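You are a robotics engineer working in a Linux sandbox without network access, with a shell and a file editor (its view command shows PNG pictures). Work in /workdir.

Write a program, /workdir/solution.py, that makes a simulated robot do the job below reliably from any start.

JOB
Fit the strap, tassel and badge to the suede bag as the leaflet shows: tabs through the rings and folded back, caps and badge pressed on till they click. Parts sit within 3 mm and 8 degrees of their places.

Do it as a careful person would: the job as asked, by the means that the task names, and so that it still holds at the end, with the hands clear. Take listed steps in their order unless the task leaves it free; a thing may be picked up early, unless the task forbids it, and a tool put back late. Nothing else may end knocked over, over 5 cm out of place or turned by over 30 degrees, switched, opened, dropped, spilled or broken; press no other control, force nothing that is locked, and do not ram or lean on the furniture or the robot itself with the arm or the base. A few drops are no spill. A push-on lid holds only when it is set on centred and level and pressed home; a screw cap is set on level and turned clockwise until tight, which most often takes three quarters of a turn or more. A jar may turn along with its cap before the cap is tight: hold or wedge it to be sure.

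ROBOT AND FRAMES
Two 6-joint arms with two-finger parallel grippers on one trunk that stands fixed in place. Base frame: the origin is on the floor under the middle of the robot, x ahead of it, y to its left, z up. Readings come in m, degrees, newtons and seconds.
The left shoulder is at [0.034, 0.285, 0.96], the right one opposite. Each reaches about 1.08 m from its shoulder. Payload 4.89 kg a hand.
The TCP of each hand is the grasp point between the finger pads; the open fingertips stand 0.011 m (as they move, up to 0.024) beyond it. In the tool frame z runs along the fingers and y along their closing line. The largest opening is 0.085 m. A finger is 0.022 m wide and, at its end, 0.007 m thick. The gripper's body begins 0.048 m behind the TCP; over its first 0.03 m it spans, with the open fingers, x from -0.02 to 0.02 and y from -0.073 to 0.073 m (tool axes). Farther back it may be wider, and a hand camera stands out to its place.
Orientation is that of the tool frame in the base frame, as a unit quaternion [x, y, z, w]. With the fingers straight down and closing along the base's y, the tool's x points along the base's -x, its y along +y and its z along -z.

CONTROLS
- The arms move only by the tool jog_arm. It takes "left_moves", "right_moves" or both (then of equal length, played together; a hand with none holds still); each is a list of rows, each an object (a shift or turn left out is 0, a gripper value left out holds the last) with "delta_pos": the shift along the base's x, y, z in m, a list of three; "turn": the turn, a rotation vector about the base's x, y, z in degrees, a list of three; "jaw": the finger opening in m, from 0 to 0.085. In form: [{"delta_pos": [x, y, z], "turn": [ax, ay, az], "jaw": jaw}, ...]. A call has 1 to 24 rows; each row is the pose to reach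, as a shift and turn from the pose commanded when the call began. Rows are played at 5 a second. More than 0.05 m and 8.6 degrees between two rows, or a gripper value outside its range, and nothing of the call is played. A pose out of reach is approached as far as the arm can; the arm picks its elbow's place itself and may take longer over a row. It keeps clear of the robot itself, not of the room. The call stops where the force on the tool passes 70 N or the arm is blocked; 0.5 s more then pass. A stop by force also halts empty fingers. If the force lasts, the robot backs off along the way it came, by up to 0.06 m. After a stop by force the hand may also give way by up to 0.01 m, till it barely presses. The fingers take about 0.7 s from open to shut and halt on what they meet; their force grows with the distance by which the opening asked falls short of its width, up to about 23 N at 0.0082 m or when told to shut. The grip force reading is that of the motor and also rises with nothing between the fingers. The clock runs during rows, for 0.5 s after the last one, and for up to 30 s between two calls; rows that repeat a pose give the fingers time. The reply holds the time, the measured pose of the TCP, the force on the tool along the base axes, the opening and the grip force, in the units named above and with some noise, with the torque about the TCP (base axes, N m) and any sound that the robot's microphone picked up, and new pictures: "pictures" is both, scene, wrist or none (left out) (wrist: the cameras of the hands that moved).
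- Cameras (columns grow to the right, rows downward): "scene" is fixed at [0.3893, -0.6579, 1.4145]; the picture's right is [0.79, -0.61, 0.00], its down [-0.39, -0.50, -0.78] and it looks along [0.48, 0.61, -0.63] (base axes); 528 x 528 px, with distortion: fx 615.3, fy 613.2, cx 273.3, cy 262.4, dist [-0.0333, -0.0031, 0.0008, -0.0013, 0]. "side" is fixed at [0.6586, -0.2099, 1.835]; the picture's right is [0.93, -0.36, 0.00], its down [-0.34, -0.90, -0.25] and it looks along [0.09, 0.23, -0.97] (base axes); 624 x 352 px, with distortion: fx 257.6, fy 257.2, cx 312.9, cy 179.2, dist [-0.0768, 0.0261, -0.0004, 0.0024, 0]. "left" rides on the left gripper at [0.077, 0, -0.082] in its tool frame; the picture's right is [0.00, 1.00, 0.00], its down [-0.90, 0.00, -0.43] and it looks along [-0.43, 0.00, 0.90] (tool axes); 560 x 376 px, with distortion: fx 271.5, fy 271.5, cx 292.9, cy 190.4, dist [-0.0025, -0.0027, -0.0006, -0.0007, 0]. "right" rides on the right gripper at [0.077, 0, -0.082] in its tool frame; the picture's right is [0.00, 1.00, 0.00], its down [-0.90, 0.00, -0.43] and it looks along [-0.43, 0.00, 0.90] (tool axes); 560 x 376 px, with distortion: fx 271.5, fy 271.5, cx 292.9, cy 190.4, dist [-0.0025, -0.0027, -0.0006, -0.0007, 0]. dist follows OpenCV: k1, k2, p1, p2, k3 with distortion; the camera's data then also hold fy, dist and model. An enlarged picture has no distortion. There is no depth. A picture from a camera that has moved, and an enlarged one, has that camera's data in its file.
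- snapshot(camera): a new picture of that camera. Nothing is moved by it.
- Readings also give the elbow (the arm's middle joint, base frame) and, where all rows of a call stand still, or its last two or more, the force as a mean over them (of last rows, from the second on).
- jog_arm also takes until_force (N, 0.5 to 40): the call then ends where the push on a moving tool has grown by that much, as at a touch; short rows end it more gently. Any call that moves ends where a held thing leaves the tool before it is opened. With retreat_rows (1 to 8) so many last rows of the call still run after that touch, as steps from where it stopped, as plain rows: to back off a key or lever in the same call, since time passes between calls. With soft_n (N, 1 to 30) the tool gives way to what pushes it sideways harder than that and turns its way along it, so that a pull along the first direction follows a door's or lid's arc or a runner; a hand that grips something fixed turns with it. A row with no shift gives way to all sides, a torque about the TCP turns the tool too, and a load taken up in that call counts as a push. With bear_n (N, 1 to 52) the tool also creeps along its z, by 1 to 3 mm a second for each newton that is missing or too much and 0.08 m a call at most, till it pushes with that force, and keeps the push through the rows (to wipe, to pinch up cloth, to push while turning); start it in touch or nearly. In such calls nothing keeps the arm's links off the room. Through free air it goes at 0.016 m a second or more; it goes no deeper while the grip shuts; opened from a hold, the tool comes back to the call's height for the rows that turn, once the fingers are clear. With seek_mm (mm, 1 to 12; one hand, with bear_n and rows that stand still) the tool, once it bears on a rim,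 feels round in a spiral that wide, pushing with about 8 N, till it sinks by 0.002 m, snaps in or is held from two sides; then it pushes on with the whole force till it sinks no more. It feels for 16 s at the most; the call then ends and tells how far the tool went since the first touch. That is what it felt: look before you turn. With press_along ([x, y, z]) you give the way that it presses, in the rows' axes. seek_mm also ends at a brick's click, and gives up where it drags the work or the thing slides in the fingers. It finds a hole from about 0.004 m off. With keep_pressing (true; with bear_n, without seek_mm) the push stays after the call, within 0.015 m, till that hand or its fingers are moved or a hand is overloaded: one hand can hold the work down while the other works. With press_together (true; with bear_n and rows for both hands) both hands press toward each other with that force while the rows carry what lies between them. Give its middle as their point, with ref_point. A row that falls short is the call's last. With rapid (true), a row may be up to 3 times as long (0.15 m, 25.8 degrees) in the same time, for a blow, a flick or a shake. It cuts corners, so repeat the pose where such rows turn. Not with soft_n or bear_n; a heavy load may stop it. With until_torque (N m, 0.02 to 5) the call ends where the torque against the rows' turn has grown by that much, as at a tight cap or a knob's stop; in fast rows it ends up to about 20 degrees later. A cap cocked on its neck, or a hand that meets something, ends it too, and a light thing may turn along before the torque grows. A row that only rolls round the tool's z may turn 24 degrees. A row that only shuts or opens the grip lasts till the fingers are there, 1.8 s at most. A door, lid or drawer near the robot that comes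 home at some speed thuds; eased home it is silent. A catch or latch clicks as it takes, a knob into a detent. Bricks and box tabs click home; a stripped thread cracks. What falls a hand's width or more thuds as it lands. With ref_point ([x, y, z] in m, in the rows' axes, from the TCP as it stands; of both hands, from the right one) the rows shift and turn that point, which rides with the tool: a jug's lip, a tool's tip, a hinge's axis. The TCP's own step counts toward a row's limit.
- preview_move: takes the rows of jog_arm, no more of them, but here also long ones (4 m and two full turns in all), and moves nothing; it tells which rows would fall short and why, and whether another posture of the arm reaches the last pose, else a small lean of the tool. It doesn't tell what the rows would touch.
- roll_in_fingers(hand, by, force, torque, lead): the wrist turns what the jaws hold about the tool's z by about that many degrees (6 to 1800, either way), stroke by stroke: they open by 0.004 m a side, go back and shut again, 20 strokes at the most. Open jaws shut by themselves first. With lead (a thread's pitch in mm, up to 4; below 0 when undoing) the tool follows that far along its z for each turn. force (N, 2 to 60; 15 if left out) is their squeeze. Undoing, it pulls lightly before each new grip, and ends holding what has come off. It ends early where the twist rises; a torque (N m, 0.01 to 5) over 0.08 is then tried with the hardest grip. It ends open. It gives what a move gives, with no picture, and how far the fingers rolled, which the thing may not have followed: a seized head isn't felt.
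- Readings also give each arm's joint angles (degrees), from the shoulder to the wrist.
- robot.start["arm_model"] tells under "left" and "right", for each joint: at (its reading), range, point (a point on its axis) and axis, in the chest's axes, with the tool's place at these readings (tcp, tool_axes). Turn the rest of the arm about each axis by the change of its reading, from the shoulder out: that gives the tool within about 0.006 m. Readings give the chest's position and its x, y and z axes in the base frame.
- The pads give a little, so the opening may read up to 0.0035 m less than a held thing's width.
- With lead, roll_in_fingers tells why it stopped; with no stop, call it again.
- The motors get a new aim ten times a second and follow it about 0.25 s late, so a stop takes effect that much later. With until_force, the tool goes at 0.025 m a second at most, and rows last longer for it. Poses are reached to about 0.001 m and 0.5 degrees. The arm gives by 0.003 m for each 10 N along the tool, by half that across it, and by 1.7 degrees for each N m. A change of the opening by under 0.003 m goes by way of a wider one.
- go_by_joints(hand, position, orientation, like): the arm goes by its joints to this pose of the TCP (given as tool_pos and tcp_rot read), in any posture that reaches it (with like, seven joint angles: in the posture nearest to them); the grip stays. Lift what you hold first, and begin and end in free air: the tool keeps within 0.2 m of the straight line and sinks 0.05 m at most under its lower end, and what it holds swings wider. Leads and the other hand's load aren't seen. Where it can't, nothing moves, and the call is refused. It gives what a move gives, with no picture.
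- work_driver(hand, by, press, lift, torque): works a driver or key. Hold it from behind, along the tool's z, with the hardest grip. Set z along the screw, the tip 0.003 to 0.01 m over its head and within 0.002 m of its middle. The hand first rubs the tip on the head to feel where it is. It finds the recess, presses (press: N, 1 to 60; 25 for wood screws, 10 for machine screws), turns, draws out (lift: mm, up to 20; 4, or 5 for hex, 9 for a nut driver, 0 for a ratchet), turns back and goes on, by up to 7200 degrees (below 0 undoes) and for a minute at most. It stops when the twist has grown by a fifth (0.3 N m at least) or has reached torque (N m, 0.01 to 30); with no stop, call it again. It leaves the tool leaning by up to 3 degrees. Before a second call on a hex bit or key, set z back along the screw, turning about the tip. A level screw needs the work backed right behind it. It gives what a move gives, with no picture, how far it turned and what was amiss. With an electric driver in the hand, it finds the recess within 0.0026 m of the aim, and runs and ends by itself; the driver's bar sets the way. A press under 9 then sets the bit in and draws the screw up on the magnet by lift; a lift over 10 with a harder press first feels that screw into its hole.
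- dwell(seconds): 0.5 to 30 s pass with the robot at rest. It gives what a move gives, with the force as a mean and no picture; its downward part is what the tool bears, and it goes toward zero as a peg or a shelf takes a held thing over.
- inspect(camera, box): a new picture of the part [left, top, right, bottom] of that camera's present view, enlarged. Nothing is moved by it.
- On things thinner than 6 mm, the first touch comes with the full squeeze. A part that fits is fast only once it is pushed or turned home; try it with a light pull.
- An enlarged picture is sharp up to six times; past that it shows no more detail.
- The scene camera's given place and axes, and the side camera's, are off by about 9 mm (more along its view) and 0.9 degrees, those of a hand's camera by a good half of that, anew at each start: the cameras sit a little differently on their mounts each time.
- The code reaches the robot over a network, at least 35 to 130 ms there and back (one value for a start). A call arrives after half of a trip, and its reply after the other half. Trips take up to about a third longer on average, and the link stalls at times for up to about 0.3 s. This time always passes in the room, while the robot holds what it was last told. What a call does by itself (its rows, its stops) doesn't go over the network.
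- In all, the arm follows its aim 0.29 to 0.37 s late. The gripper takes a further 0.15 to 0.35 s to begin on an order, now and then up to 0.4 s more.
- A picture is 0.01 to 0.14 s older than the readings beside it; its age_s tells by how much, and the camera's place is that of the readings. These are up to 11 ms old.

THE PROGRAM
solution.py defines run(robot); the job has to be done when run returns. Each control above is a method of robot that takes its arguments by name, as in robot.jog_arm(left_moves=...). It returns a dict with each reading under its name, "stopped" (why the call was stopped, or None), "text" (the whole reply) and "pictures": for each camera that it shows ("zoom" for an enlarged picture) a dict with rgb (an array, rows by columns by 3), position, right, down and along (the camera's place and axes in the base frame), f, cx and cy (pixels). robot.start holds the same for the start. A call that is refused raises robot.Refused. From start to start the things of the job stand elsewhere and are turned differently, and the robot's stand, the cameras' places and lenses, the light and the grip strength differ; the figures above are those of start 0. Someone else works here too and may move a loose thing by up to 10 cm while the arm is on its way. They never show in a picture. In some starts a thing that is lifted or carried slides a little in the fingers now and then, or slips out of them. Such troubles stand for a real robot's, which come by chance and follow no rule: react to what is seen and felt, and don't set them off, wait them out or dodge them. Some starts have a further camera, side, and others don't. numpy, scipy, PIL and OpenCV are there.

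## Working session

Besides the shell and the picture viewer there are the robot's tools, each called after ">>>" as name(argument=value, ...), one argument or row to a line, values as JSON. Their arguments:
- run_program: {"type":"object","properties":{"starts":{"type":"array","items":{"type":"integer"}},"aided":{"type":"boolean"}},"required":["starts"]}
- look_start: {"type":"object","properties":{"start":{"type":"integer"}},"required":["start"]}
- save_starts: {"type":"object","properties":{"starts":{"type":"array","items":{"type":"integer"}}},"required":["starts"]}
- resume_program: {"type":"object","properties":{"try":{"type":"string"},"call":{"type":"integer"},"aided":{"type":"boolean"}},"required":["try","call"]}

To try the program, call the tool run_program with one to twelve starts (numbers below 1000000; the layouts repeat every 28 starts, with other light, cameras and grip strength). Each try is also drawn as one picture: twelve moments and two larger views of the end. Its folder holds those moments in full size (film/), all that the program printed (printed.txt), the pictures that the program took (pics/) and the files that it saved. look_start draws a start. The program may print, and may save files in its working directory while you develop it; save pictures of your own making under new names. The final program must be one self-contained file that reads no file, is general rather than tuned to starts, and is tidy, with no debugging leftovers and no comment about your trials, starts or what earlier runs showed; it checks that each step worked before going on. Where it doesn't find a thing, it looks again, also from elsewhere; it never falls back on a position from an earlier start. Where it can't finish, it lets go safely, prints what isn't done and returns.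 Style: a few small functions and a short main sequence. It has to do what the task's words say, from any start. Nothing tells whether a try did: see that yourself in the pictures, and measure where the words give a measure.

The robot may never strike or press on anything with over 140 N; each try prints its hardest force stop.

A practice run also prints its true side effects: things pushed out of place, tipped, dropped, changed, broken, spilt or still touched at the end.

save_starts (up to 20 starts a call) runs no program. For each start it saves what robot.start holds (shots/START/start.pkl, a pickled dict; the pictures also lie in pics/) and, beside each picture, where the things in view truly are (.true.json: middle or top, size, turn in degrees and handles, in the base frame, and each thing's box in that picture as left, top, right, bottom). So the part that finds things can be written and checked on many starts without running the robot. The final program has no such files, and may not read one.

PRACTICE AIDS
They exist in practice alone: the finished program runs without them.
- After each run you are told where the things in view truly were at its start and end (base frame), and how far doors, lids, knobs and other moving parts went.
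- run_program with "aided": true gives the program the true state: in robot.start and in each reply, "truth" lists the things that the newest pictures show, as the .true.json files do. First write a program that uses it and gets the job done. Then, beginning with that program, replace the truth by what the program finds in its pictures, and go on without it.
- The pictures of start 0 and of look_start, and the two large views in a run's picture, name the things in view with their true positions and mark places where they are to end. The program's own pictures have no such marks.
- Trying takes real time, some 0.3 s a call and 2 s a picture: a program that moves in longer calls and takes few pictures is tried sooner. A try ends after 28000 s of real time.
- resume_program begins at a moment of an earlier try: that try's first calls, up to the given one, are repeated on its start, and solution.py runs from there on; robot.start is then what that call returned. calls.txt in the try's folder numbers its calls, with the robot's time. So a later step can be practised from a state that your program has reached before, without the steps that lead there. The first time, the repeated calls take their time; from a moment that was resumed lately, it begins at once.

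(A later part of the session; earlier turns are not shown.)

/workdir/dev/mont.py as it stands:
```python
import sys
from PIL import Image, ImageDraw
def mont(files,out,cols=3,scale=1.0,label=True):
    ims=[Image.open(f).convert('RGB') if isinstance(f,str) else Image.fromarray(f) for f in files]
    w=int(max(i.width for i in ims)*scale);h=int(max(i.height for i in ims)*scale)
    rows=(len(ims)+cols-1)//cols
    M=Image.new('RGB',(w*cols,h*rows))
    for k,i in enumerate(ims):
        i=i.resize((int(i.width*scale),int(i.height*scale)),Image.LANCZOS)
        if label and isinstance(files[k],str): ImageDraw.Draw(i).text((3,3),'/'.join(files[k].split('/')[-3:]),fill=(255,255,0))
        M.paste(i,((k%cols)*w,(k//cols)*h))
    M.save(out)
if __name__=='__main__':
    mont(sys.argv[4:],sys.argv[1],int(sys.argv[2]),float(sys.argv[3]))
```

>>> run_program(
  starts=[21,22,23,24,25,26,27,112,113,115,118,124],
  aided=false,
)

```text
start 21: the program ran to its end; ended at 996 s after 807 calls; force stops 0; side effects: none; picture: runs/029_start21/film.png
truly, at the start (base frame, m): tan suede bag middle [0.801, 0.1, 0.775], turned -90.0 degrees; red tassel middle [0.814, -0.41, 0.747], turned -25.0 degrees; strap ring middle [0.72, 0.42, 0.745], turned -45.0 degrees; strap ring middle [0.791, 0.317, 0.745], turned -71.0 degrees; rivet cap middle [0.944, 0.018, 0.745], turned 34.0 degrees; rivet cap middle [0.959, -0.03, 0.745], turned 152.0 degrees; rivet cap middle [0.687, -0.226, 0.745], turned 174.0 degrees; rivet cap middle [0.657, 0.084, 0.745], turned 129.0 degrees; rivet cap middle [0.922, -0.1, 0.745], turned -84.0 degrees; brass badge middle [0.83, -0.27, 0.761], turned -90.0 degrees; left leather tab middle [0.871, 0.19, 0.831], turned to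 0.0 degrees (shut 90.0, open 0.0); rivet board middle [0.818, -0.22, 0.749], turned -90.0 degrees; middle leather tab middle [0.825, 0.1, 0.821], turned to -0.0 degrees (shut 90.0, open 0.0); right leather tab middle [0.871, 0.01, 0.831], turned to 0.0 degrees (shut 90.0, open 0.0); looped shoulder strap middle [0.869, 0.439, 0.75], its own corners [[0.74, 0.423, 0.745], [0.802, 0.334, 0.745], [0.81, 0.311, 0.745], [0.723, 0.44, 0.745]], 91% lying open
truly, at the end (base frame, m): tan suede bag middle [0.755, 0.073, 0.775], turned -9.0 degrees; red tassel middle [0.753, 0.062, 0.803], turned 170.0 degrees; strap ring middle [0.683, 0.183, 0.801], turned -9.0 degrees; strap ring middle [0.861, 0.154, 0.801], turned -9.0 degrees; rivet cap middle [0.985, 0.07, 0.745], turned -1.0 degrees; rivet cap middle [0.674, 0.136, 0.81], turned 179.0 degrees; rivet cap middle [0.848, 0.085, 0.81], turned -155.0 degrees; rivet cap middle [0.851, 0.107, 0.81], turned 115.0 degrees; rivet cap middle [0.67, 0.115, 0.81], turned 140.0 degrees; brass badge middle [0.831, -0.274, 0.761], turned -89.0 degrees; left leather tab middle [0.673, 0.129, 0.803], turned to 90.0 degrees (shut 90.0, open 0.0); looped shoulder strap middle [0.792, 0.299, 0.77], its own corners [[0.697, 0.197, 0.8], [0.852, 0.172, 0.8], [0.875, 0.168, 0.8], [0.674, 0.2, 0.8]], 98% lying open
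truly, parts that move: left leather tab turns from 90 (shut) to 0 (open) degrees: 0 at the start, 0 to 90 on the way, 90 at the end; middle leather tab turns from 90 (shut) to 0 (open) degrees: -0 at the start, -0.7 to 90 on the way, 90 at the end; right leather tab turns from 90 (shut) to 0 (open) degrees: 0 at the start, 0 to 90 on the way, 90 at the end
press on cap 1 of the right-hand tab: the fingers cannot get at the cap
press on the cap of the middle tab: no loose cap is to be seen
press on the cap of the middle tab: the fingers cannot get at the cap
press on the cap of the middle tab: no loose cap is to be seen
press on the cap of the middle tab: the fingers cannot get at the cap
press on the cap of the middle tab: no loose cap is to be seen
press on the cap of the middle tab: the fingers cannot get at the cap
press on the cap of the middle tab: no loose cap is to be seen
press on the cap of the middle tab: the fingers cannot get at the cap
press on the cap of the middle tab: no loose cap is to be seen
Not done: press on the cap of the middle tab; press on the badge; check the tassel's place; check the strap rings' places

start 22: the program ran to its end; ended at 703 s after 422 calls; force stops 0; side effects: none; picture: runs/029_start22/film.png
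truly, at the start (base frame, m): tan suede bag middle [0.867, 0.026, 0.775], turned 7.0 degrees; red tassel middle [1.056, -0.232, 0.747], turned 147.0 degrees; strap ring middle [0.77, 0.329, 0.745], turned -69.0 degrees; strap ring middle [0.776, 0.203, 0.745], turned -94.0 degrees; rivet cap middle [0.852, -0.148, 0.745], turned 126.0 degrees; rivet cap middle [0.677, -0.33, 0.745], turned -76.0 degrees; rivet cap middle [0.652, -0.162, 0.745], turned -57.0 degrees; rivet cap middle [0.667, -0.297, 0.747], turned -95.0 degrees; rivet cap middle [0.659, -0.234, 0.745], turned -147.0 degrees; brass badge middle [0.83, -0.32, 0.761], turned -90.0 degrees; left leather tab middle [0.77, 0.085, 0.831], turned to 0.0 degrees (shut 90.0, open 0.0); rivet board middle [0.818, -0.27, 0.749], turned -90.0 degrees; middle leather tab middle [0.864, 0.05, 0.821], turned to -0.0 degrees (shut 90.0, open 0.0)
truly, at the end (base frame, m): tan suede bag middle [0.78, 0.005, 0.775], turned 1.0 degrees; red tassel middle [0.779, -0.007, 0.803], turned -179.0 degrees; strap ring middle [0.687, 0.099, 0.801], turned 1.0 degrees; strap ring middle [0.869, 0.103, 0.801], turned -2.0 degrees; rivet cap middle [0.869, 0.034, 0.81], turned 120.0 degrees; rivet cap middle [0.779, 0.053, 0.81], turned 25.0 degrees; rivet cap middle [0.689, 0.053, 0.81], turned -25.0 degrees; rivet cap middle [0.869, 0.056, 0.81], turned -126.0 degrees; rivet cap middle [0.689, 0.031, 0.81], turned -86.0 degrees; brass badge middle [0.855, -0.035, 0.8], turned 1.0 degrees
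truly, parts that move: left leather tab turns from 90 (shut) to 0 (open) degrees: 0 at the start, 0 to 90 on the way, 90 at the end; middle leather tab turns from 90 (shut) to 0 (open) degrees: -0 at the start, -0.3 to 90 on the way, 90 at the end; right leather tab turns from 90 (shut) to 0 (open) degrees: 0 at the start, 0 to 90 on the way, 90 at the end
Strap, tassel and badge are fitted.

start 23: the program ran to its end; ended at 686 s after 422 calls; force stops 0; side effects: none; picture: runs/029_start23/film.png
truly, at the start (base frame, m): tan suede bag middle [0.729, 0.092, 0.775], turned -87.0 degrees; red tassel middle [0.652, -0.232, 0.756], turned 145.0 degrees; strap ring middle [0.656, 0.371, 0.745], turned -62.0 degrees; strap ring middle [0.736, 0.319, 0.745], turned -87.0 degrees; rivet cap middle [0.775, -0.347, 0.745], turned -127.0 degrees; rivet cap middle [0.817, -0.19, 0.754], turned 87.0 degrees; rivet cap middle [0.916, -0.22, 0.745], turned -49.0 degrees; rivet cap middle [0.885, 0.002, 0.745], turned -2.0 degrees; rivet cap middle [0.949, -0.262, 0.745], turned -44.0 degrees; brass badge middle [0.721, -0.257, 0.761], turned -92.0 degrees; left leather tab middle [0.795, 0.186, 0.831], turned to 0.0 degrees (shut 90.0, open 0.0); middle leather tab middle [0.753, 0.093, 0.821], turned to -0.0 degrees (shut 90.0, open 0.0); looped shoulder strap middle [0.825, 0.385, 0.749], its own corners [[0.676, 0.367, 0.746], [0.751, 0.332, 0.746], [0.752, 0.308, 0.746], [0.665, 0.389, 0.746]], 92% lying open; right leather tab middle [0.803, 0.006, 0.831], turned to 0.0 degrees (shut 90.0, open 0.0); rivet board middle [0.711, -0.207, 0.749], turned -92.0 degrees
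truly, at the end (base frame, m): tan suede bag middle [0.725, 0.08, 0.775], turned 0.0 degrees; red tassel middle [0.725, 0.068, 0.803], turned 180.0 degrees; strap ring middle [0.636, 0.177, 0.801], turned 1.0 degrees; strap ring middle [0.817, 0.177, 0.801], turned -4.0 degrees; rivet cap middle [0.725, 0.129, 0.81], turned -103.0 degrees; rivet cap middle [0.635, 0.108, 0.81], turned 20.0 degrees; rivet cap middle [0.815, 0.129, 0.81], turned -23.0 degrees; rivet cap middle [0.815, 0.107, 0.81], turned 48.0 degrees; rivet cap middle [0.635, 0.13, 0.81], turned 11.0 degrees; brass badge middle [0.8, 0.038, 0.8], turned -1.0 degrees; looped shoulder strap middle [0.731, 0.307, 0.769], its own corners [[0.648, 0.194, 0.8], [0.805, 0.193, 0.8], [0.829, 0.192, 0.8], [0.624, 0.193, 0.8]], 94% lying open; left leather tab middle [0.635, 0.123, 0.803], turned to 89.9 degrees (shut 90.0, open 0.0)
truly, parts that move: left leather tab turns from 90 (shut) to 0 (open) degrees: 0 at the start, 0 to 90 on the way, 89.9 at the end; middle leather tab turns from 90 (shut) to 0 (open) degrees: -0 at the start, -0.6 to 90 on the way, 90 at the end; right leather tab turns from 90 (shut) to 0 (open) degrees: 0 at the start, 0 to 90 on the way, 90 at the end
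Strap, tassel and badge are fitted.

start 24: the program ran to its end; ended at 681 s after 416 calls; force stops 0; side effects: none; picture: runs/029_start24/film.png
truly, at the start (base frame, m): tan suede bag middle [0.843, 0.036, 0.775], turned 7.0 degrees; red tassel middle [0.666, -0.312, 0.756], turned -4.0 degrees; strap ring middle [0.86, 0.453, 0.757], turned -60.0 degrees; strap ring middle [0.706, 0.23, 0.745], turned -70.0 degrees; rivet cap middle [0.905, -0.2, 0.745], turned -163.0 degrees; rivet cap middle [0.784, -0.46, 0.745], turned 72.0 degrees; rivet cap middle [0.855, -0.465, 0.745], turned 162.0 degrees; rivet cap middle [0.907, -0.246, 0.745], turned -178.0 degrees; rivet cap middle [0.765, -0.223, 0.754], turned 64.0 degrees; brass badge middle [0.73, -0.363, 0.761], turned -93.0 degrees; left leather tab middle [0.745, 0.095, 0.831], turned to 0.0 degrees (shut 90.0, open 0.0); rivet board middle [0.72, -0.312, 0.749], turned -93.0 degrees; middle leather tab middle [0.84, 0.061, 0.821], turned to -0.0 degrees (shut 90.0, open 0.0); right leather tab middle [0.924, 0.117, 0.831], turned to 0.0 degrees (shut 90.0, open 0.0)
truly, at the end (base frame, m): tan suede bag middle [0.747, 0.065, 0.775], turned 3.0 degrees; red tassel middle [0.748, 0.053, 0.803], turned -177.0 degrees; strap ring middle [0.652, 0.157, 0.801], turned 7.0 degrees; strap ring middle [0.831, 0.167, 0.801], turned 2.0 degrees; rivet cap middle [0.835, 0.098, 0.81], turned -119.0 degrees; rivet cap middle [0.744, 0.113, 0.81], turned 117.0 degrees; rivet cap middle [0.655, 0.087, 0.81], turned -131.0 degrees; rivet cap middle [0.834, 0.119, 0.81], turned -143.0 degrees; rivet cap middle [0.654, 0.109, 0.81], turned 117.0 degrees; brass badge middle [0.824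, 0.028, 0.8], turned 3.0 degrees; looped shoulder strap middle [0.733, 0.293, 0.769], its own corners [[0.662, 0.174, 0.8], [0.819, 0.183, 0.8], [0.843, 0.184, 0.8], [0.639, 0.171, 0.8]], 100% lying open; rivet board middle [0.72, -0.312, 0.749], turned -93.0 degrees
truly, parts that move: left leather tab turns from 90 (shut) to 0 (open) degrees: 0 at the start, 0 to 90 on the way, 89.9 at the end; middle leather tab turns from 90 (shut) to 0 (open) degrees: -0 at the start, -0.3 to 90 on the way, 90 at the end; right leather tab turns from 90 (shut) to 0 (open) degrees: 0 at the start, 0 to 90 on the way, 90 at the end
Strap, tassel and badge are fitted.

start 25: the program ran to its end; ended at 756 s after 522 calls; force stops 0; side effects: none; picture: runs/029_start25/film.png
truly, at the start (base frame, m): tan suede bag middle [0.739, 0.084, 0.775], turned 92.0 degrees; red tassel middle [0.967, -0.078, 0.747], turned -144.0 degrees; strap ring middle [0.723, 0.386, 0.746], turned 98.0 degrees; strap ring middle [0.803, 0.3, 0.745], turned -90.0 degrees; rivet cap middle [0.941, -0.16, 0.745], turned -23.0 degrees; rivet cap middle [0.974, -0.321, 0.745], turned -90.0 degrees; rivet cap middle [0.669, -0.304, 0.745], turned -107.0 degrees; rivet cap middle [0.824, -0.268, 0.763], turned -171.0 degrees; rivet cap middle [0.971, -0.217, 0.747], turned -85.0 degrees; brass badge middle [0.83, -0.32, 0.761], turned -90.0 degrees; right leather tab middle [0.666, 0.172, 0.831], turned to 0.0 degrees (shut 90.0, open 0.0); middle leather tab middle [0.714, 0.084, 0.821], turned to -0.0 degrees (shut 90.0, open 0.0); left leather tab middle [0.671, -0.008, 0.831], turned to 0.0 degrees (shut 90.0, open 0.0); rivet board middle [0.818, -0.27, 0.749], turned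 -90.0 degrees; looped shoulder strap middle [0.898, 0.358, 0.752], its own corners [[0.737, 0.401, 0.746], [0.819, 0.312, 0.745], [0.819, 0.288, 0.745], [0.741, 0.377, 0.746]], 87% lying open
truly, at the end (base frame, m): tan suede bag middle [0.753, 0.095, 0.775], turned -10.0 degrees; red tassel middle [0.967, -0.078, 0.747], turned -144.0 degrees; strap ring middle [0.682, 0.206, 0.801], turned -10.0 degrees; strap ring middle [0.86, 0.174, 0.801], turned -12.0 degrees; rivet cap middle [0.67, 0.138, 0.811], turned -139.0 degrees; rivet cap middle [0.673, 0.159, 0.81], turned -47.0 degrees; rivet cap middle [0.85, 0.128, 0.81], turned -73.0 degrees; rivet cap middle [0.847, 0.106, 0.81], turned -108.0 degrees; rivet cap middle [0.971, -0.217, 0.747], turned -85.0 degrees; brass badge middle [0.83, -0.32, 0.761], turned -90.0 degrees; left leather tab middle [0.672, 0.152, 0.803], turned to 90.0 degrees (shut 90.0, open 0.0); looped shoulder strap middle [0.791, 0.316, 0.766], its own corners [[0.696, 0.219, 0.8], [0.851, 0.192, 0.8], [0.875, 0.187, 0.8], [0.673, 0.224, 0.8]], 92% lying open
truly, parts that move: right leather tab turns from 90 (shut) to 0 (open) degrees: 0 at the start, 0 to 90 on the way, 89.9 at the end; middle leather tab turns from 90 (shut) to 0 (open) degrees: -0 at the start, -0.4 to -0 on the way, -0.1 at the end; left leather tab turns from 90 (shut) to 0 (open) degrees: 0 at the start, 0 to 90 on the way, 90 at the end
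lay out the bag: the bag has been moved
lay out the bag: the bag has been moved
lay out the bag: the bag has been moved
lay out the bag: the bag has been moved
hang the tassel: the fingers cannot get at the tassel
hang the tassel: the fingers cannot get at the tassel
hang the tassel: the fingers cannot get at the tassel
hang the tassel: the fingers cannot get at the tassel
hang the tassel: the fingers cannot get at the tassel
hang the tassel: the fingers cannot get at the tassel
hang the tassel: the fingers cannot get at the tassel
hang the tassel: the fingers cannot get at the tassel
hang the tassel: the fingers cannot get at the tassel
Not done: hang the tassel; fold the middle tab; align the tassel; check the middle tab; press on the cap of the middle tab; press on the badge; check the tassel's place; check the strap rings' places

start 26: the program ran to its end; ended at 705 s after 440 calls; force stops 0; side effects: none; picture: runs/029_start26/film.png
truly, at the start (base frame, m): tan suede bag middle [0.734, -0.028, 0.775], turned -92.0 degrees; red tassel middle [0.618, -0.309, 0.752], turned 120.0 degrees; strap ring middle [0.64, 0.421, 0.745], turned 108.0 degrees; strap ring middle [0.695, 0.196, 0.745], turned 0.0 degrees; rivet cap middle [0.794, -0.45, 0.745], turned -149.0 degrees; rivet cap middle [0.901, -0.265, 0.745], turned -10.0 degrees; rivet cap middle [0.692, -0.399, 0.754], turned 82.0 degrees; rivet cap middle [0.888, -0.092, 0.745], turned -31.0 degrees; rivet cap middle [0.858, -0.404, 0.754], turned -180.0 degrees; brass badge middle [0.78, -0.37, 0.761], turned -90.0 degrees; left leather tab middle [0.807, 0.06, 0.831], turned to 0.0 degrees (shut 90.0, open 0.0); rivet board middle [0.768, -0.32, 0.749], turned -90.0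 degrees; looped shoulder strap middle [0.616, 0.345, 0.749], its own corners [[0.621, 0.427, 0.745], [0.683, 0.212, 0.746], [0.707, 0.212, 0.746], [0.629, 0.405, 0.745]], 86% lying open; middle leather tab middle [0.759, -0.029, 0.821], turned to -0.0 degrees (shut 90.0, open 0.0); right leather tab middle [0.802, -0.12, 0.831], turned to 0.0 degrees (shut 90.0, open 0.0)
truly, at the end (base frame, m): tan suede bag middle [0.734, -0.035, 0.775], turned 0.0 degrees; red tassel middle [0.733, -0.045, 0.803], turned 179.0 degrees; strap ring middle [0.643, 0.063, 0.801], turned 3.0 degrees; strap ring middle [0.824, 0.062, 0.801], turned -1.0 degrees; rivet cap middle [0.644, 0.015, 0.81], turned -113.0 degrees; rivet cap middle [0.644, -0.007, 0.81], turned -82.0 degrees; rivet cap middle [0.824, -0.007, 0.81], turned 158.0 degrees; rivet cap middle [0.824, 0.015, 0.81], turned -36.0 degrees; rivet cap middle [0.734, 0.014, 0.81], turned -150.0 degrees; brass badge middle [0.809, -0.076, 0.8], turned -1.0 degrees
truly, parts that move: left leather tab turns from 90 (shut) to 0 (open) degrees: 0 at the start, 0 to 90 on the way, 90 at the end; middle leather tab turns from 90 (shut) to 0 (open) degrees: -0 at the start, -0.8 to 90 on the way, 90 at the end; right leather tab turns from 90 (shut) to 0 (open) degrees: 0 at the start, 0 to 90 on the way, 90 at the end
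Strap, tassel and badge are fitted.

start 27: the program ran to its end; ended at 607 s after 391 calls; force stops 0; side effects: none; picture: runs/029_start27/film.png
truly, at the start (base frame, m): tan suede bag middle [0.74, -0.11, 0.775], turned -94.0 degrees; red tassel middle [0.653, -0.389, 0.756], turned -66.0 degrees; strap ring middle [0.709, 0.267, 0.745], turned -84.0 degrees; strap ring middle [0.714, 0.162, 0.745], turned -100.0 degrees; rivet cap middle [0.853, -0.388, 0.745], turned -86.0 degrees; rivet cap middle [0.915, -0.303, 0.745], turned 159.0 degrees; rivet cap middle [0.91, -0.428, 0.745], turned 2.0 degrees; rivet cap middle [0.703, -0.496, 0.754], turned 0.0 degrees; rivet cap middle [0.829, -0.546, 0.747], turned 162.0 degrees; brass badge middle [0.729, -0.454, 0.761], turned -96.0 degrees; rivet board middle [0.722, -0.403, 0.749], turned -96.0 degrees; left leather tab middle [0.816, -0.025, 0.831], turned to 0.0 degrees (shut 90.0, open 0.0); middle leather tab middle [0.765, -0.112, 0.821], turned to -0.0 degrees (shut 90.0, open 0.0); right leather tab middle [0.805, -0.205, 0.831], turned to 0.0 degrees (shut 90.0, open 0.0)
truly, at the end (base frame, m): tan suede bag middle [0.723, -0.035, 0.775], turned 0.0 degrees; red tassel middle [0.723, -0.046, 0.803], turned 179.0 degrees; strap ring middle [0.632, 0.063, 0.801], turned 1.0 degrees; strap ring middle [0.813, 0.06, 0.801], turned -4.0 degrees; rivet cap middle [0.633, -0.007, 0.81], turned -161.0 degrees; rivet cap middle [0.813, -0.008, 0.81], turned -121.0 degrees; rivet cap middle [0.633, 0.015, 0.81], turned 55.0 degrees; rivet cap middle [0.813, 0.014, 0.81], turned 47.0 degrees; rivet cap middle [0.723, 0.014, 0.81], turned 151.0 degrees; brass badge middle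 [0.797, -0.077, 0.8], turned -1.0 degrees; rivet board middle [0.722, -0.403, 0.749], turned -96.0 degrees
truly, parts that move: left leather tab turns from 90 (shut) to 0 (open) degrees: 0 at the start, 0 to 90 on the way, 90 at the end; middle leather tab turns from 90 (shut) to 0 (open) degrees: -0 at the start, -0.7 to 90 on the way, 90 at the end; right leather tab turns from 90 (shut) to 0 (open) degrees: 0 at the start, -3.9 to 90 on the way, 89.9 at the end
Strap, tassel and badge are fitted.

start 112: the program ran to its end; ended at 248 s after 278 calls; force stops 0; side effects: none; picture: runs/029_start112/film.png
truly, at the start (base frame, m): tan suede bag middle [0.793, 0.036, 0.775], turned -171.0 degrees; red tassel middle [0.925, -0.384, 0.752], turned -135.0 degrees; strap ring middle [0.783, 0.494, 0.745], turned 6.0 degrees; strap ring middle [0.791, 0.277, 0.745], turned -19.0 degrees; rivet cap middle [0.724, -0.269, 0.754], turned 6.0 degrees; rivet cap middle [0.772, -0.401, 0.745], turned -120.0 degrees; rivet cap middle [0.95, -0.2, 0.747], turned -92.0 degrees; rivet cap middle [0.947, -0.297, 0.745], turned -61.0 degrees; rivet cap middle [0.695, -0.124, 0.747], turned -175.0 degrees; brass badge middle [0.832, -0.307, 0.761], turned -91.0 degrees; middle leather tab middle [0.797, 0.012, 0.821], turned to -0.0 degrees (shut 90.0, open 0.0); right leather tab middle [0.715, -0.047, 0.831], turned to 0.0 degrees (shut 90.0, open 0.0); looped shoulder strap middle [0.821, 0.498, 0.749], its own corners [[0.793, 0.511, 0.745], [0.785, 0.296, 0.746], [0.808, 0.288, 0.746], [0.769, 0.509, 0.745]], 100% lying open; left leather tab middle [0.893, -0.019, 0.831], turned to 0.0 degrees (shut 90.0, open 0.0); rivet board middle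 [0.82, -0.257, 0.749], turned -91.0 degrees
truly, at the end (base frame, m): tan suede bag middle [0.793, 0.036, 0.775], turned -171.0 degrees; red tassel middle [0.925, -0.384, 0.752], turned -135.0 degrees; strap ring middle [0.783, 0.494, 0.745], turned 6.0 degrees; strap ring middle [0.791, 0.277, 0.745], turned -19.0 degrees; rivet cap middle [0.724, -0.269, 0.754], turned 6.0 degrees; rivet cap middle [0.772, -0.401, 0.745], turned -120.0 degrees; rivet cap middle [0.95, -0.2, 0.747], turned -92.0 degrees; rivet cap middle [0.947, -0.297, 0.745], turned -61.0 degrees; rivet cap middle [0.716, -0.421, 0.747], turned 160.0 degrees; brass badge middle [0.832, -0.307, 0.761], turned -91.0 degrees
truly, parts that move: middle leather tab turns from 90 (shut) to 0 (open) degrees: -0 at the start, -0 to -0 on the way, -0 at the end; right leather tab turns from 90 (shut) to 0 (open) degrees: 0 at the start, 0 to 0 on the way, 0 at the end; left leather tab turns from 90 (shut) to 0 (open) degrees: 0 at the start, 0 to 0 on the way, 0 at the end
lay out the bag: the bag has been moved
lay out the bag: the bag has been moved
lay out the bag: the bag has been moved
lay out the bag: the bag has been moved
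lay out the bag: the bag has been moved
lay out the bag: the bag has been moved
lay out the bag: the bag has been moved
lay out the bag: the bag has been moved
lay out the bag: the bag has been moved
Not done: lay out the bag; hang the strap; fold the right-hand tab; fold the left-hand tab; align the strap rings; check the right-hand tab; check the left-hand tab; press on cap 1 of the right-hand tab; press on cap 2 of the right-hand tab; press on cap 1 of the left-hand tab; press on cap 2 of the left-hand tab; hang the tassel; fold the middle tab; align the tassel; check the middle tab; press on the cap of the middle tab; press on the badge; check the tassel's place; check the strap rings' places

start 113: the program ran to its end; ended at 754 s after 460 calls; force stops 0; side effects: none; picture: runs/029_start113/film.png
truly, at the start (base frame, m): tan suede bag middle [0.767, 0.021, 0.775], turned -81.0 degrees; red tassel middle [0.626, -0.216, 0.751], turned 21.0 degrees; strap ring middle [0.677, 0.345, 0.745], turned -179.0 degrees; strap ring middle [0.763, 0.272, 0.745], turned -153.0 degrees; rivet cap middle [0.698, -0.246, 0.754], turned -86.0 degrees; rivet cap middle [0.907, -0.324, 0.745], turned 97.0 degrees; rivet cap middle [0.891, -0.215, 0.747], turned 163.0 degrees; rivet cap middle [0.725, -0.418, 0.754], turned -171.0 degrees; rivet cap middle [0.814, -0.251, 0.754], turned -20.0 degrees; brass badge middle [0.78, -0.37, 0.761], turned -90.0 degrees; left leather tab middle [0.824, 0.12, 0.831], turned to -0.0 degrees (shut 90.0, open 0.0); looped shoulder strap middle [0.761, 0.226, 0.757], its own corners [[0.665, 0.329, 0.745], [0.781, 0.264, 0.746], [0.76, 0.253, 0.746], [0.689, 0.329, 0.745]], 75% lying open; rivet board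 middle [0.768, -0.32, 0.749], turned -90.0 degrees; middle leather tab middle [0.791, 0.024, 0.821], turned to 0.0 degrees (shut 90.0, open 0.0); right leather tab middle [0.85, -0.058, 0.831], turned to -0.0 degrees (shut 90.0, open 0.0)
truly, at the end (base frame, m): tan suede bag middle [0.729, 0.005, 0.775], turned 1.0 degrees; red tassel middle [0.729, -0.007, 0.803], turned -178.0 degrees; strap ring middle [0.637, 0.101, 0.801], turned 2.0 degrees; strap ring middle [0.818, 0.103, 0.801], turned 0.0 degrees; rivet cap middle [0.638, 0.053, 0.81], turned -39.0 degrees; rivet cap middle [0.639, 0.031, 0.81], turned 11.0 degrees; rivet cap middle [0.728, 0.054, 0.81], turned 153.0 degrees; rivet cap middle [0.819, 0.034, 0.81], turned -109.0 degrees; rivet cap middle [0.818, 0.056, 0.81], turned 6.0 degrees; brass badge middle [0.805, -0.035, 0.8], turned 1.0 degrees; looped shoulder strap middle [0.725, 0.233, 0.77], its own corners [[0.649, 0.117, 0.8], [0.806, 0.119, 0.8], [0.83, 0.119, 0.8], [0.625, 0.116, 0.8]], 99% lying open
truly, parts that move: left leather tab turns from 90 (shut) to 0 (open) degrees: -0 at the start, -0 to 90 on the way, 90 at the end; middle leather tab turns from 90 (shut) to 0 (open) degrees: 0 at the start, -1.4 to 90 on the way, 90 at the end; right leather tab turns from 90 (shut) to 0 (open) degrees: -0 at the start, -0 to 90 on the way, 90 at the end
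Strap, tassel and badge are fitted.

start 115: the program ran to its end; ended at 787 s after 482 calls; force stops 0; side effects: none; picture: runs/029_start115/film.png
truly, at the start (base frame, m): tan suede bag middle [0.796, 0.072, 0.775], turned -180.0 degrees; red tassel middle [0.678, -0.215, 0.756], turned -65.0 degrees; strap ring middle [0.618, 0.411, 0.745], turned -66.0 degrees; strap ring middle [0.593, 0.197, 0.745], turned -4.0 degrees; rivet cap middle [0.917, -0.115, 0.745], turned 73.0 degrees; rivet cap middle [0.843, -0.383, 0.745], turned -112.0 degrees; rivet cap middle [0.889, -0.155, 0.747], turned 94.0 degrees; rivet cap middle [0.892, -0.393, 0.745], turned -174.0 degrees; rivet cap middle [0.858, -0.246, 0.754], turned 8.0 degrees; brass badge middle [0.773, -0.265, 0.761], turned -77.0 degrees; rivet board middle [0.75, -0.219, 0.749], turned -77.0 degrees; right leather tab middle [0.707, 0.001, 0.831], turned to 0.0 degrees (shut 90.0, open 0.0); middle leather tab middle [0.797, 0.047, 0.821], turned to -0.0 degrees (shut 90.0, open 0.0); looped shoulder strap middle [0.681, 0.373, 0.751], its own corners [[0.637, 0.406, 0.745], [0.582, 0.214, 0.745], [0.606, 0.212, 0.746], [0.628, 0.428, 0.745]], 81% lying open; left leather tab middle [0.887, 0.001, 0.831], turned to 0.0 degrees (shut 90.0, open 0.0)
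truly, at the end (base frame, m): tan suede bag middle [0.76, 0.049, 0.775], turned 1.0 degrees; red tassel middle [0.76, 0.037, 0.803], turned -179.0 degrees; strap ring middle [0.668, 0.145, 0.801], turned 1.0 degrees; strap ring middle [0.849, 0.145, 0.801], turned -2.0 degrees; rivet cap middle [0.669, 0.097, 0.81], turned 143.0 degrees; rivet cap middle [0.849, 0.077, 0.81], turned -57.0 degrees; rivet cap middle [0.759, 0.097, 0.81], turned 77.0 degrees; rivet cap middle [0.849, 0.099, 0.81], turned -140.0 degrees; rivet cap middle [0.669, 0.075, 0.81], turned -65.0 degrees; brass badge middle [0.835, 0.008, 0.8], turned 1.0 degrees; looped shoulder strap middle [0.758, 0.276, 0.77], its own corners [[0.681, 0.161, 0.8], [0.837, 0.162, 0.8], [0.861, 0.161, 0.8], [0.657, 0.16, 0.8]], 96% lying open
truly, parts that move: right leather tab turns from 90 (shut) to 0 (open) degrees: 0 at the start, 0 to 90 on the way, 89.9 at the end; middle leather tab turns from 90 (shut) to 0 (open) degrees: -0 at the start, -0.8 to 90 on the way, 90 at the end; left leather tab turns from 90 (shut) to 0 (open) degrees: 0 at the start, 0 to 90 on the way, 90 at the end
Strap, tassel and badge are fitted.

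start 118: the program ran to its end; ended at 631 s after 388 calls; force stops 0; side effects: none; picture: runs/029_start118/film.png
truly, at the start (base frame, m): tan suede bag middle [0.866, -0.186, 0.775], turned -64.0 degrees; red tassel middle [0.724, -0.584, 0.756], turned 59.0 degrees; strap ring middle [0.83, 0.244, 0.745], turned -102.0 degrees; strap ring middle [0.713, 0.077, 0.745], turned 74.0 degrees; rivet cap middle [0.745, -0.467, 0.754], turned 71.0 degrees; rivet cap middle [0.807, -0.44, 0.754], turned -160.0 degrees; rivet cap middle [0.856, -0.383, 0.747], turned -166.0 degrees; rivet cap middle [0.924, -0.55, 0.745], turned 152.0 degrees; rivet cap middle [0.597, -0.319, 0.745], turned -115.0 degrees; brass badge middle [0.811, -0.581, 0.761], turned -77.0 degrees; looped shoulder strap middle [0.745, 0.192, 0.757], its own corners [[0.843, 0.229, 0.745], [0.695, 0.07, 0.745], [0.701, 0.093, 0.745], [0.848, 0.253, 0.745]], 99% lying open; left leather tab middle [0.889, -0.074, 0.831], turned to 0.0 degrees (shut 90.0, open 0.0)
truly, at the end (base frame, m): tan suede bag middle [0.726, -0.095, 0.775], turned 0.0 degrees; red tassel middle [0.727, -0.108, 0.803], turned -179.0 degrees; strap ring middle [0.637, 0.001, 0.801], turned 2.0 degrees; strap ring middle [0.817, 0.002, 0.801], turned -2.0 degrees; rivet cap middle [0.816, -0.045, 0.81], turned 132.0 degrees; rivet cap middle [0.816, -0.067, 0.81], turned -115.0 degrees; rivet cap middle [0.636, -0.068, 0.81], turned -58.0 degrees; rivet cap middle [0.726, -0.047, 0.81], turned -178.0 degrees; rivet cap middle [0.636, -0.046, 0.81], turned -73.0 degrees; brass badge middle [0.802, -0.136, 0.8], turned 0.0 degrees
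truly, parts that move: left leather tab turns from 90 (shut) to 0 (open) degrees: 0 at the start, 0 to 90 on the way, 89.9 at the end; middle leather tab turns from 90 (shut) to 0 (open) degrees: -0 at the start, -0.4 to 90 on the way, 90 at the end; right leather tab turns from 90 (shut) to 0 (open) degrees: 0 at the start, 0 to 90 on the way, 89.9 at the end
press on cap 2 of the left-hand tab: the cap is no longer where it was
Strap, tassel and badge are fitted.

start 124: the program ran to its end; ended at 875 s after 587 calls; force stops 0; side effects: none; picture: runs/029_start124/film.png
truly, at the start (base frame, m): tan suede bag middle [0.838, -0.017, 0.775], turned 106.0 degrees; red tassel middle [0.865, -0.316, 0.753], turned -89.0 degrees; strap ring middle [0.787, 0.46, 0.745], turned -117.0 degrees; strap ring middle [0.695, 0.254, 0.745], turned -101.0 degrees; rivet cap middle [0.747, -0.209, 0.747], turned -158.0 degrees; rivet cap middle [0.78, -0.409, 0.754], turned 143.0 degrees; rivet cap middle [0.641, -0.318, 0.754], turned -14.0 degrees; rivet cap middle [0.695, -0.289, 0.754], turned 33.0 degrees; rivet cap middle [0.814, -0.434, 0.745], turned -97.0 degrees; brass badge middle [0.733, -0.367, 0.761], turned -88.0 degrees; right leather tab middle [0.745, 0.051, 0.831], turned to 0.0 degrees (shut 90.0, open 0.0); rivet board middle [0.72, -0.317, 0.749], turned -88.0 degrees; middle leather tab middle [0.814, -0.023, 0.821], turned to -0.0 degrees (shut 90.0, open 0.0); left leather tab middle [0.794, -0.123, 0.831], turned to 0.0 degrees (shut 90.0, open 0.0)
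truly, at the end (base frame, m): tan suede bag middle [0.75, 0.081, 0.775], turned -10.0 degrees; red tassel middle [0.748, 0.069, 0.803], turned 170.0 degrees; strap ring middle [0.677, 0.192, 0.801], turned -8.0 degrees; strap ring middle [0.855, 0.162, 0.801], turned -11.0 degrees; rivet cap middle [0.666, 0.123, 0.81], turned -104.0 degrees; rivet cap middle [0.847, 0.114, 0.81], turned 168.0 degrees; rivet cap middle [0.67, 0.145, 0.81], turned 27.0 degrees; rivet cap middle [0.844, 0.093, 0.81], turned 69.0 degrees; rivet cap middle [0.759, 0.129, 0.81], turned 6.0 degrees; brass badge middle [0.817, 0.027, 0.8], turned -10.0 degrees; left leather tab middle [0.669, 0.138, 0.803], turned to 90.0 degrees (shut 90.0, open 0.0); rivet board middle [0.72, -0.317, 0.749], turned -88.0 degrees; looped shoulder strap middle [0.787, 0.306, 0.769], its own corners [[0.691, 0.206, 0.8], [0.846, 0.18, 0.8], [0.869, 0.175, 0.8], [0.668, 0.21, 0.8]], 99% lying open
truly, parts that move: right leather tab turns from 90 (shut) to 0 (open) degrees: 0 at the start, 0 to 90 on the way, 90 at the end; middle leather tab turns from 90 (shut) to 0 (open) degrees: -0 at the start, -15 to 90 on the way, 90 at the end; left leather tab turns from 90 (shut) to 0 (open) degrees: 0 at the start, 0 to 90 on the way, 90 at the end
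press on the cap of the middle tab: no loose cap is to be seen
Strap, tassel and badge are fitted.
```

View /workdir/runs/029_start21/film.png

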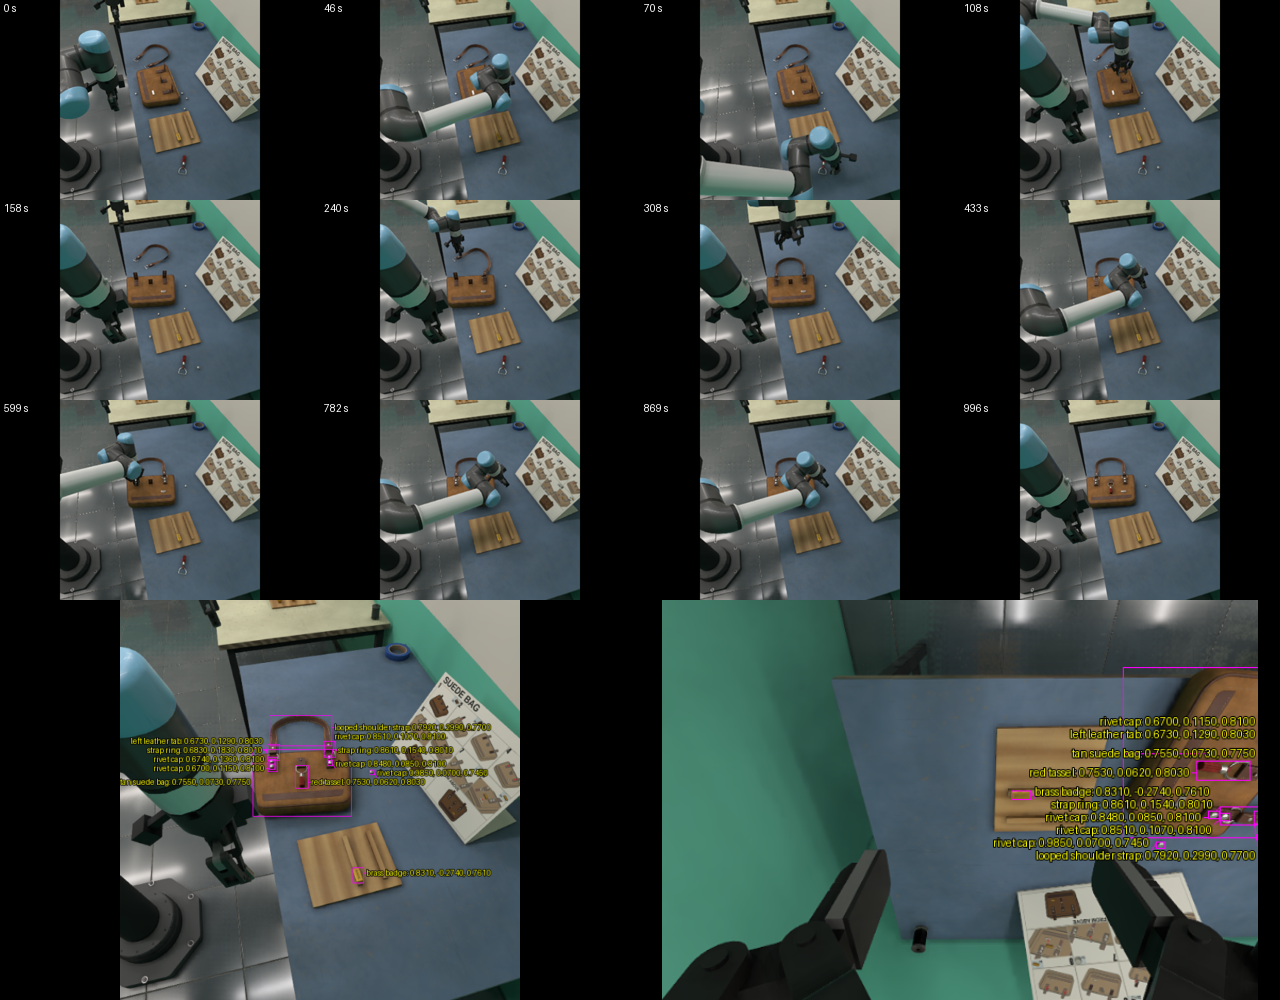

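View /workdir/runs/029_start25/film.png

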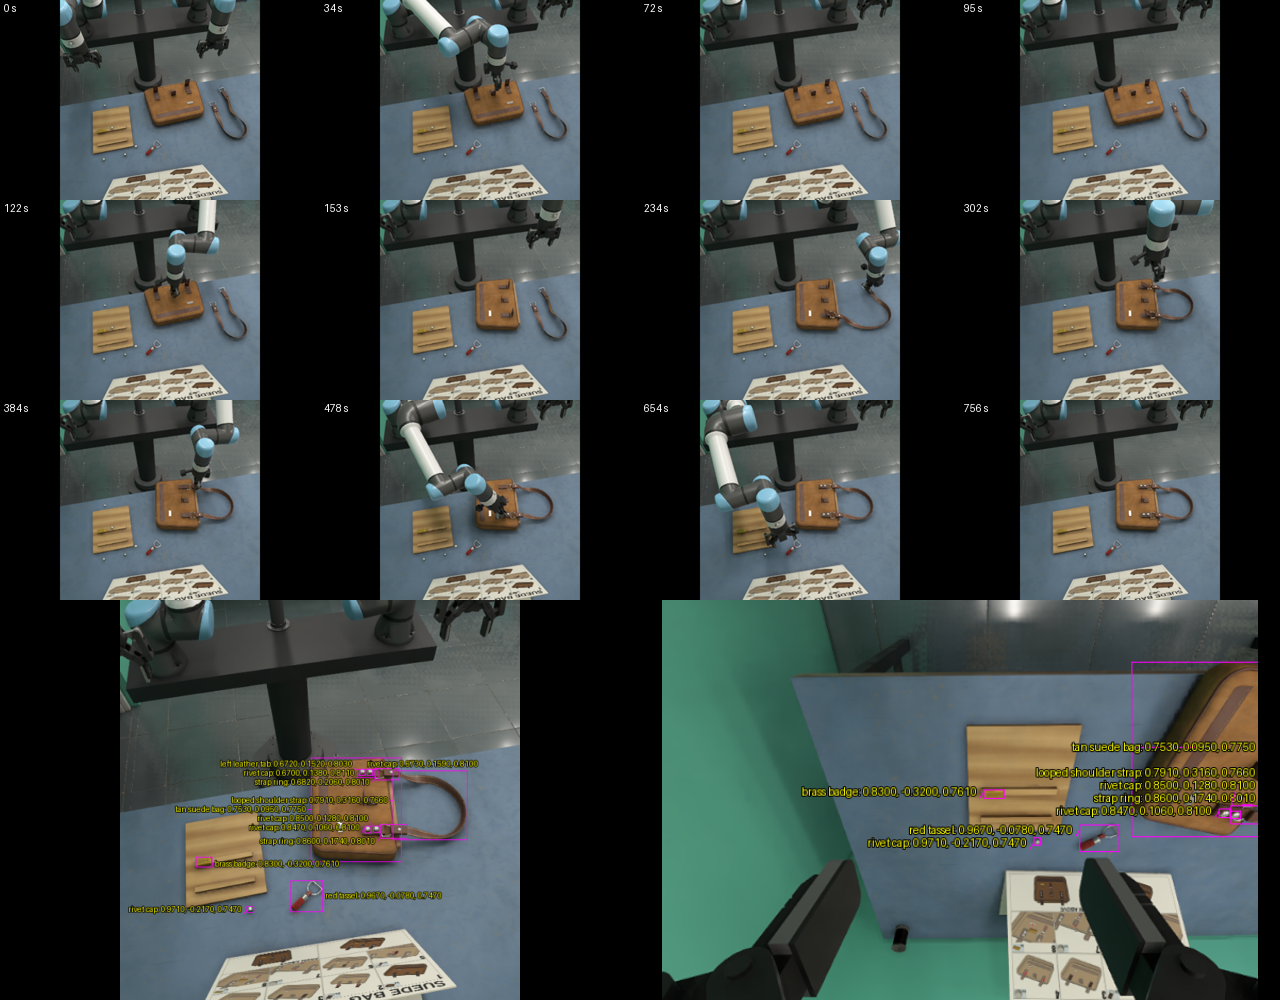

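```bash
cd /workdir && head -40 runs/029_start112/calls.txt | cut -c1-200; ls runs/029_start112/pics | head -30; cat dev/fb.py dev/rv.py
```

```text
1 2.0 s jog_arm
2 2.0 s inspect
3 2.2 s inspect
4 6.7 s jog_arm
5 6.8 s inspect
6 11.0 s jog_arm
7 11.1 s inspect
8 15.4 s jog_arm
9 15.5 s inspect
10 20.5 s jog_arm
11 25.7 s jog_arm
12 25.8 s inspect
13 30.0 s jog_arm
14 30.1 s inspect
15 34.2 s jog_arm
16 34.3 s inspect
17 38.3 s jog_arm
18 38.3 s inspect
19 38.5 s inspect
20 39.9 s inspect
21 40.1 s inspect
22 40.4 s inspect
23 40.6 s inspect
24 40.9 s inspect
25 41.1 s inspect
26 41.3 s inspect
27 41.6 s inspect
28 41.8 s inspect
29 42.0 s inspect
30 42.2 s inspect
31 42.5 s inspect
32 42.8 s inspect
33 43.0 s inspect
34 43.2 s inspect
35 43.5 s inspect
36 43.7 s inspect
37 43.8 s inspect
38 49.3 s jog_arm
39 49.4 s inspect
40 51.0 s jog_arm
000_left.json
000_left.png
000_right.json
000_right.png
000_scene.json
000_scene.png
000_side.json
000_side.png
002_zoom.json
002_zoom.png
003_zoom.json
003_zoom.png
006_zoom.json
006_zoom.png
008_zoom.json
008_zoom.png
011_zoom.json
011_zoom.png
016_zoom.json
016_zoom.png
018_zoom.json
018_zoom.png
021_zoom.json
021_zoom.png
023_zoom.json
023_zoom.png
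024_zoom.json
024_zoom.png
025_zoom.json
025_zoom.png
# offline bench at picture i of a traced run
from rv import *
def fbench(run,i):
    R=recs(run); e=R[i]
    st=[pickle.load(open(f,'rb')) for f in sorted(glob.glob(f'/workdir/runs/{run}/state*.pkl'),key=lambda f:int(f.split('state')[-1][:-4])) if int(f.split('state')[-1][:-4])<=e['n']][-1]
    class Rb: start={'pictures':{s:st['hands'][s][3] for s in SIDES},**{s+k:v for s in SIDES for k,v in (('_tool_pos',[.6,0,1]),('_tcp_rot',[0,1,0,0]),('_width',.085))}}
    b=Bench(Rb)
    for h in b.body.hands:
        h.mount,h.cast,h.offset,_=st['hands'][h.side]; h.pose=e['tool'] if h.side==e['side'] else h.rest
    sv=[k for k in find(run,'survey') if k<=i][-2:]
    b.bag,b.board=R[sv[-1]+1]['bag'],R[sv[-1]+1]['board']; b.map_table([rview(run,k) for k in sv])
    b.bag,b.board=e['bag'],e['board']; b.folds=dict(zip(TABS,st['folds']))
    b.filled={s for s in (*RING_SEATS,*CAP_SEATS,TASSEL_SEAT,BADGE_SEAT) if s.name in st['filled']}
    return b
# replay the views of a traced run
import sys; sys.path.insert(0,'/workdir/dev')
from off import *
from mont import mont
import functools, glob
np.set_printoptions(precision=4,suppress=True,linewidth=200)
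@functools.lru_cache(None)
def recs(run): return pickle.load(open(f'/workdir/runs/{run}/views.pkl','rb'))
def pic(run,i): return sorted(glob.glob(f'/workdir/runs/{run}/pics/*_zoom.png'),key=lambda f:int(f.split('/')[-1].split('_')[0]))[-len(recs(run)):][i]
def rview(run,i):
    e=recs(run)[i]; h=FakeHand(e['side']); h.mount=e['mount']; h.width=e['width']; h.cast=e['cast']; h.load=None
    C=e['tool']@MOUNT; rgb=cv2.imread(pic(run,i))[...,::-1].copy()
    v=View(h,dict(rgb=rgb,position=C[:3,3],right=C[:3,0],down=C[:3,1],along=C[:3,2],f=e['focal'],cx=e['centre'][0]+.5,cy=e['centre'][1]+.5)); v.rgb=rgb; v.e=e
    return v
def find(run,*names): return [i for i,e in enumerate(recs(run)) if e['stack'][-len(names):]==list(names)]
def mm(v): return '('+' '.join(f'{1000*x:.1f}' for x in v)+')'
def ps(P): return f'{mm(P[:3,3])}y{heading(P):.1f}t{tilt(P):.0f}'
if __name__=='__main__':
    # rv.py cols scale run:i,j run:k
    ims=[]
    for a in sys.argv[3:]:
        run,ii=a.split(':')
        ims+=[pic(run,int(i)) for i in ii.split(',')]
    mont(ims,'/workdir/v/a.png',int(sys.argv[1]),float(sys.argv[2]))
```

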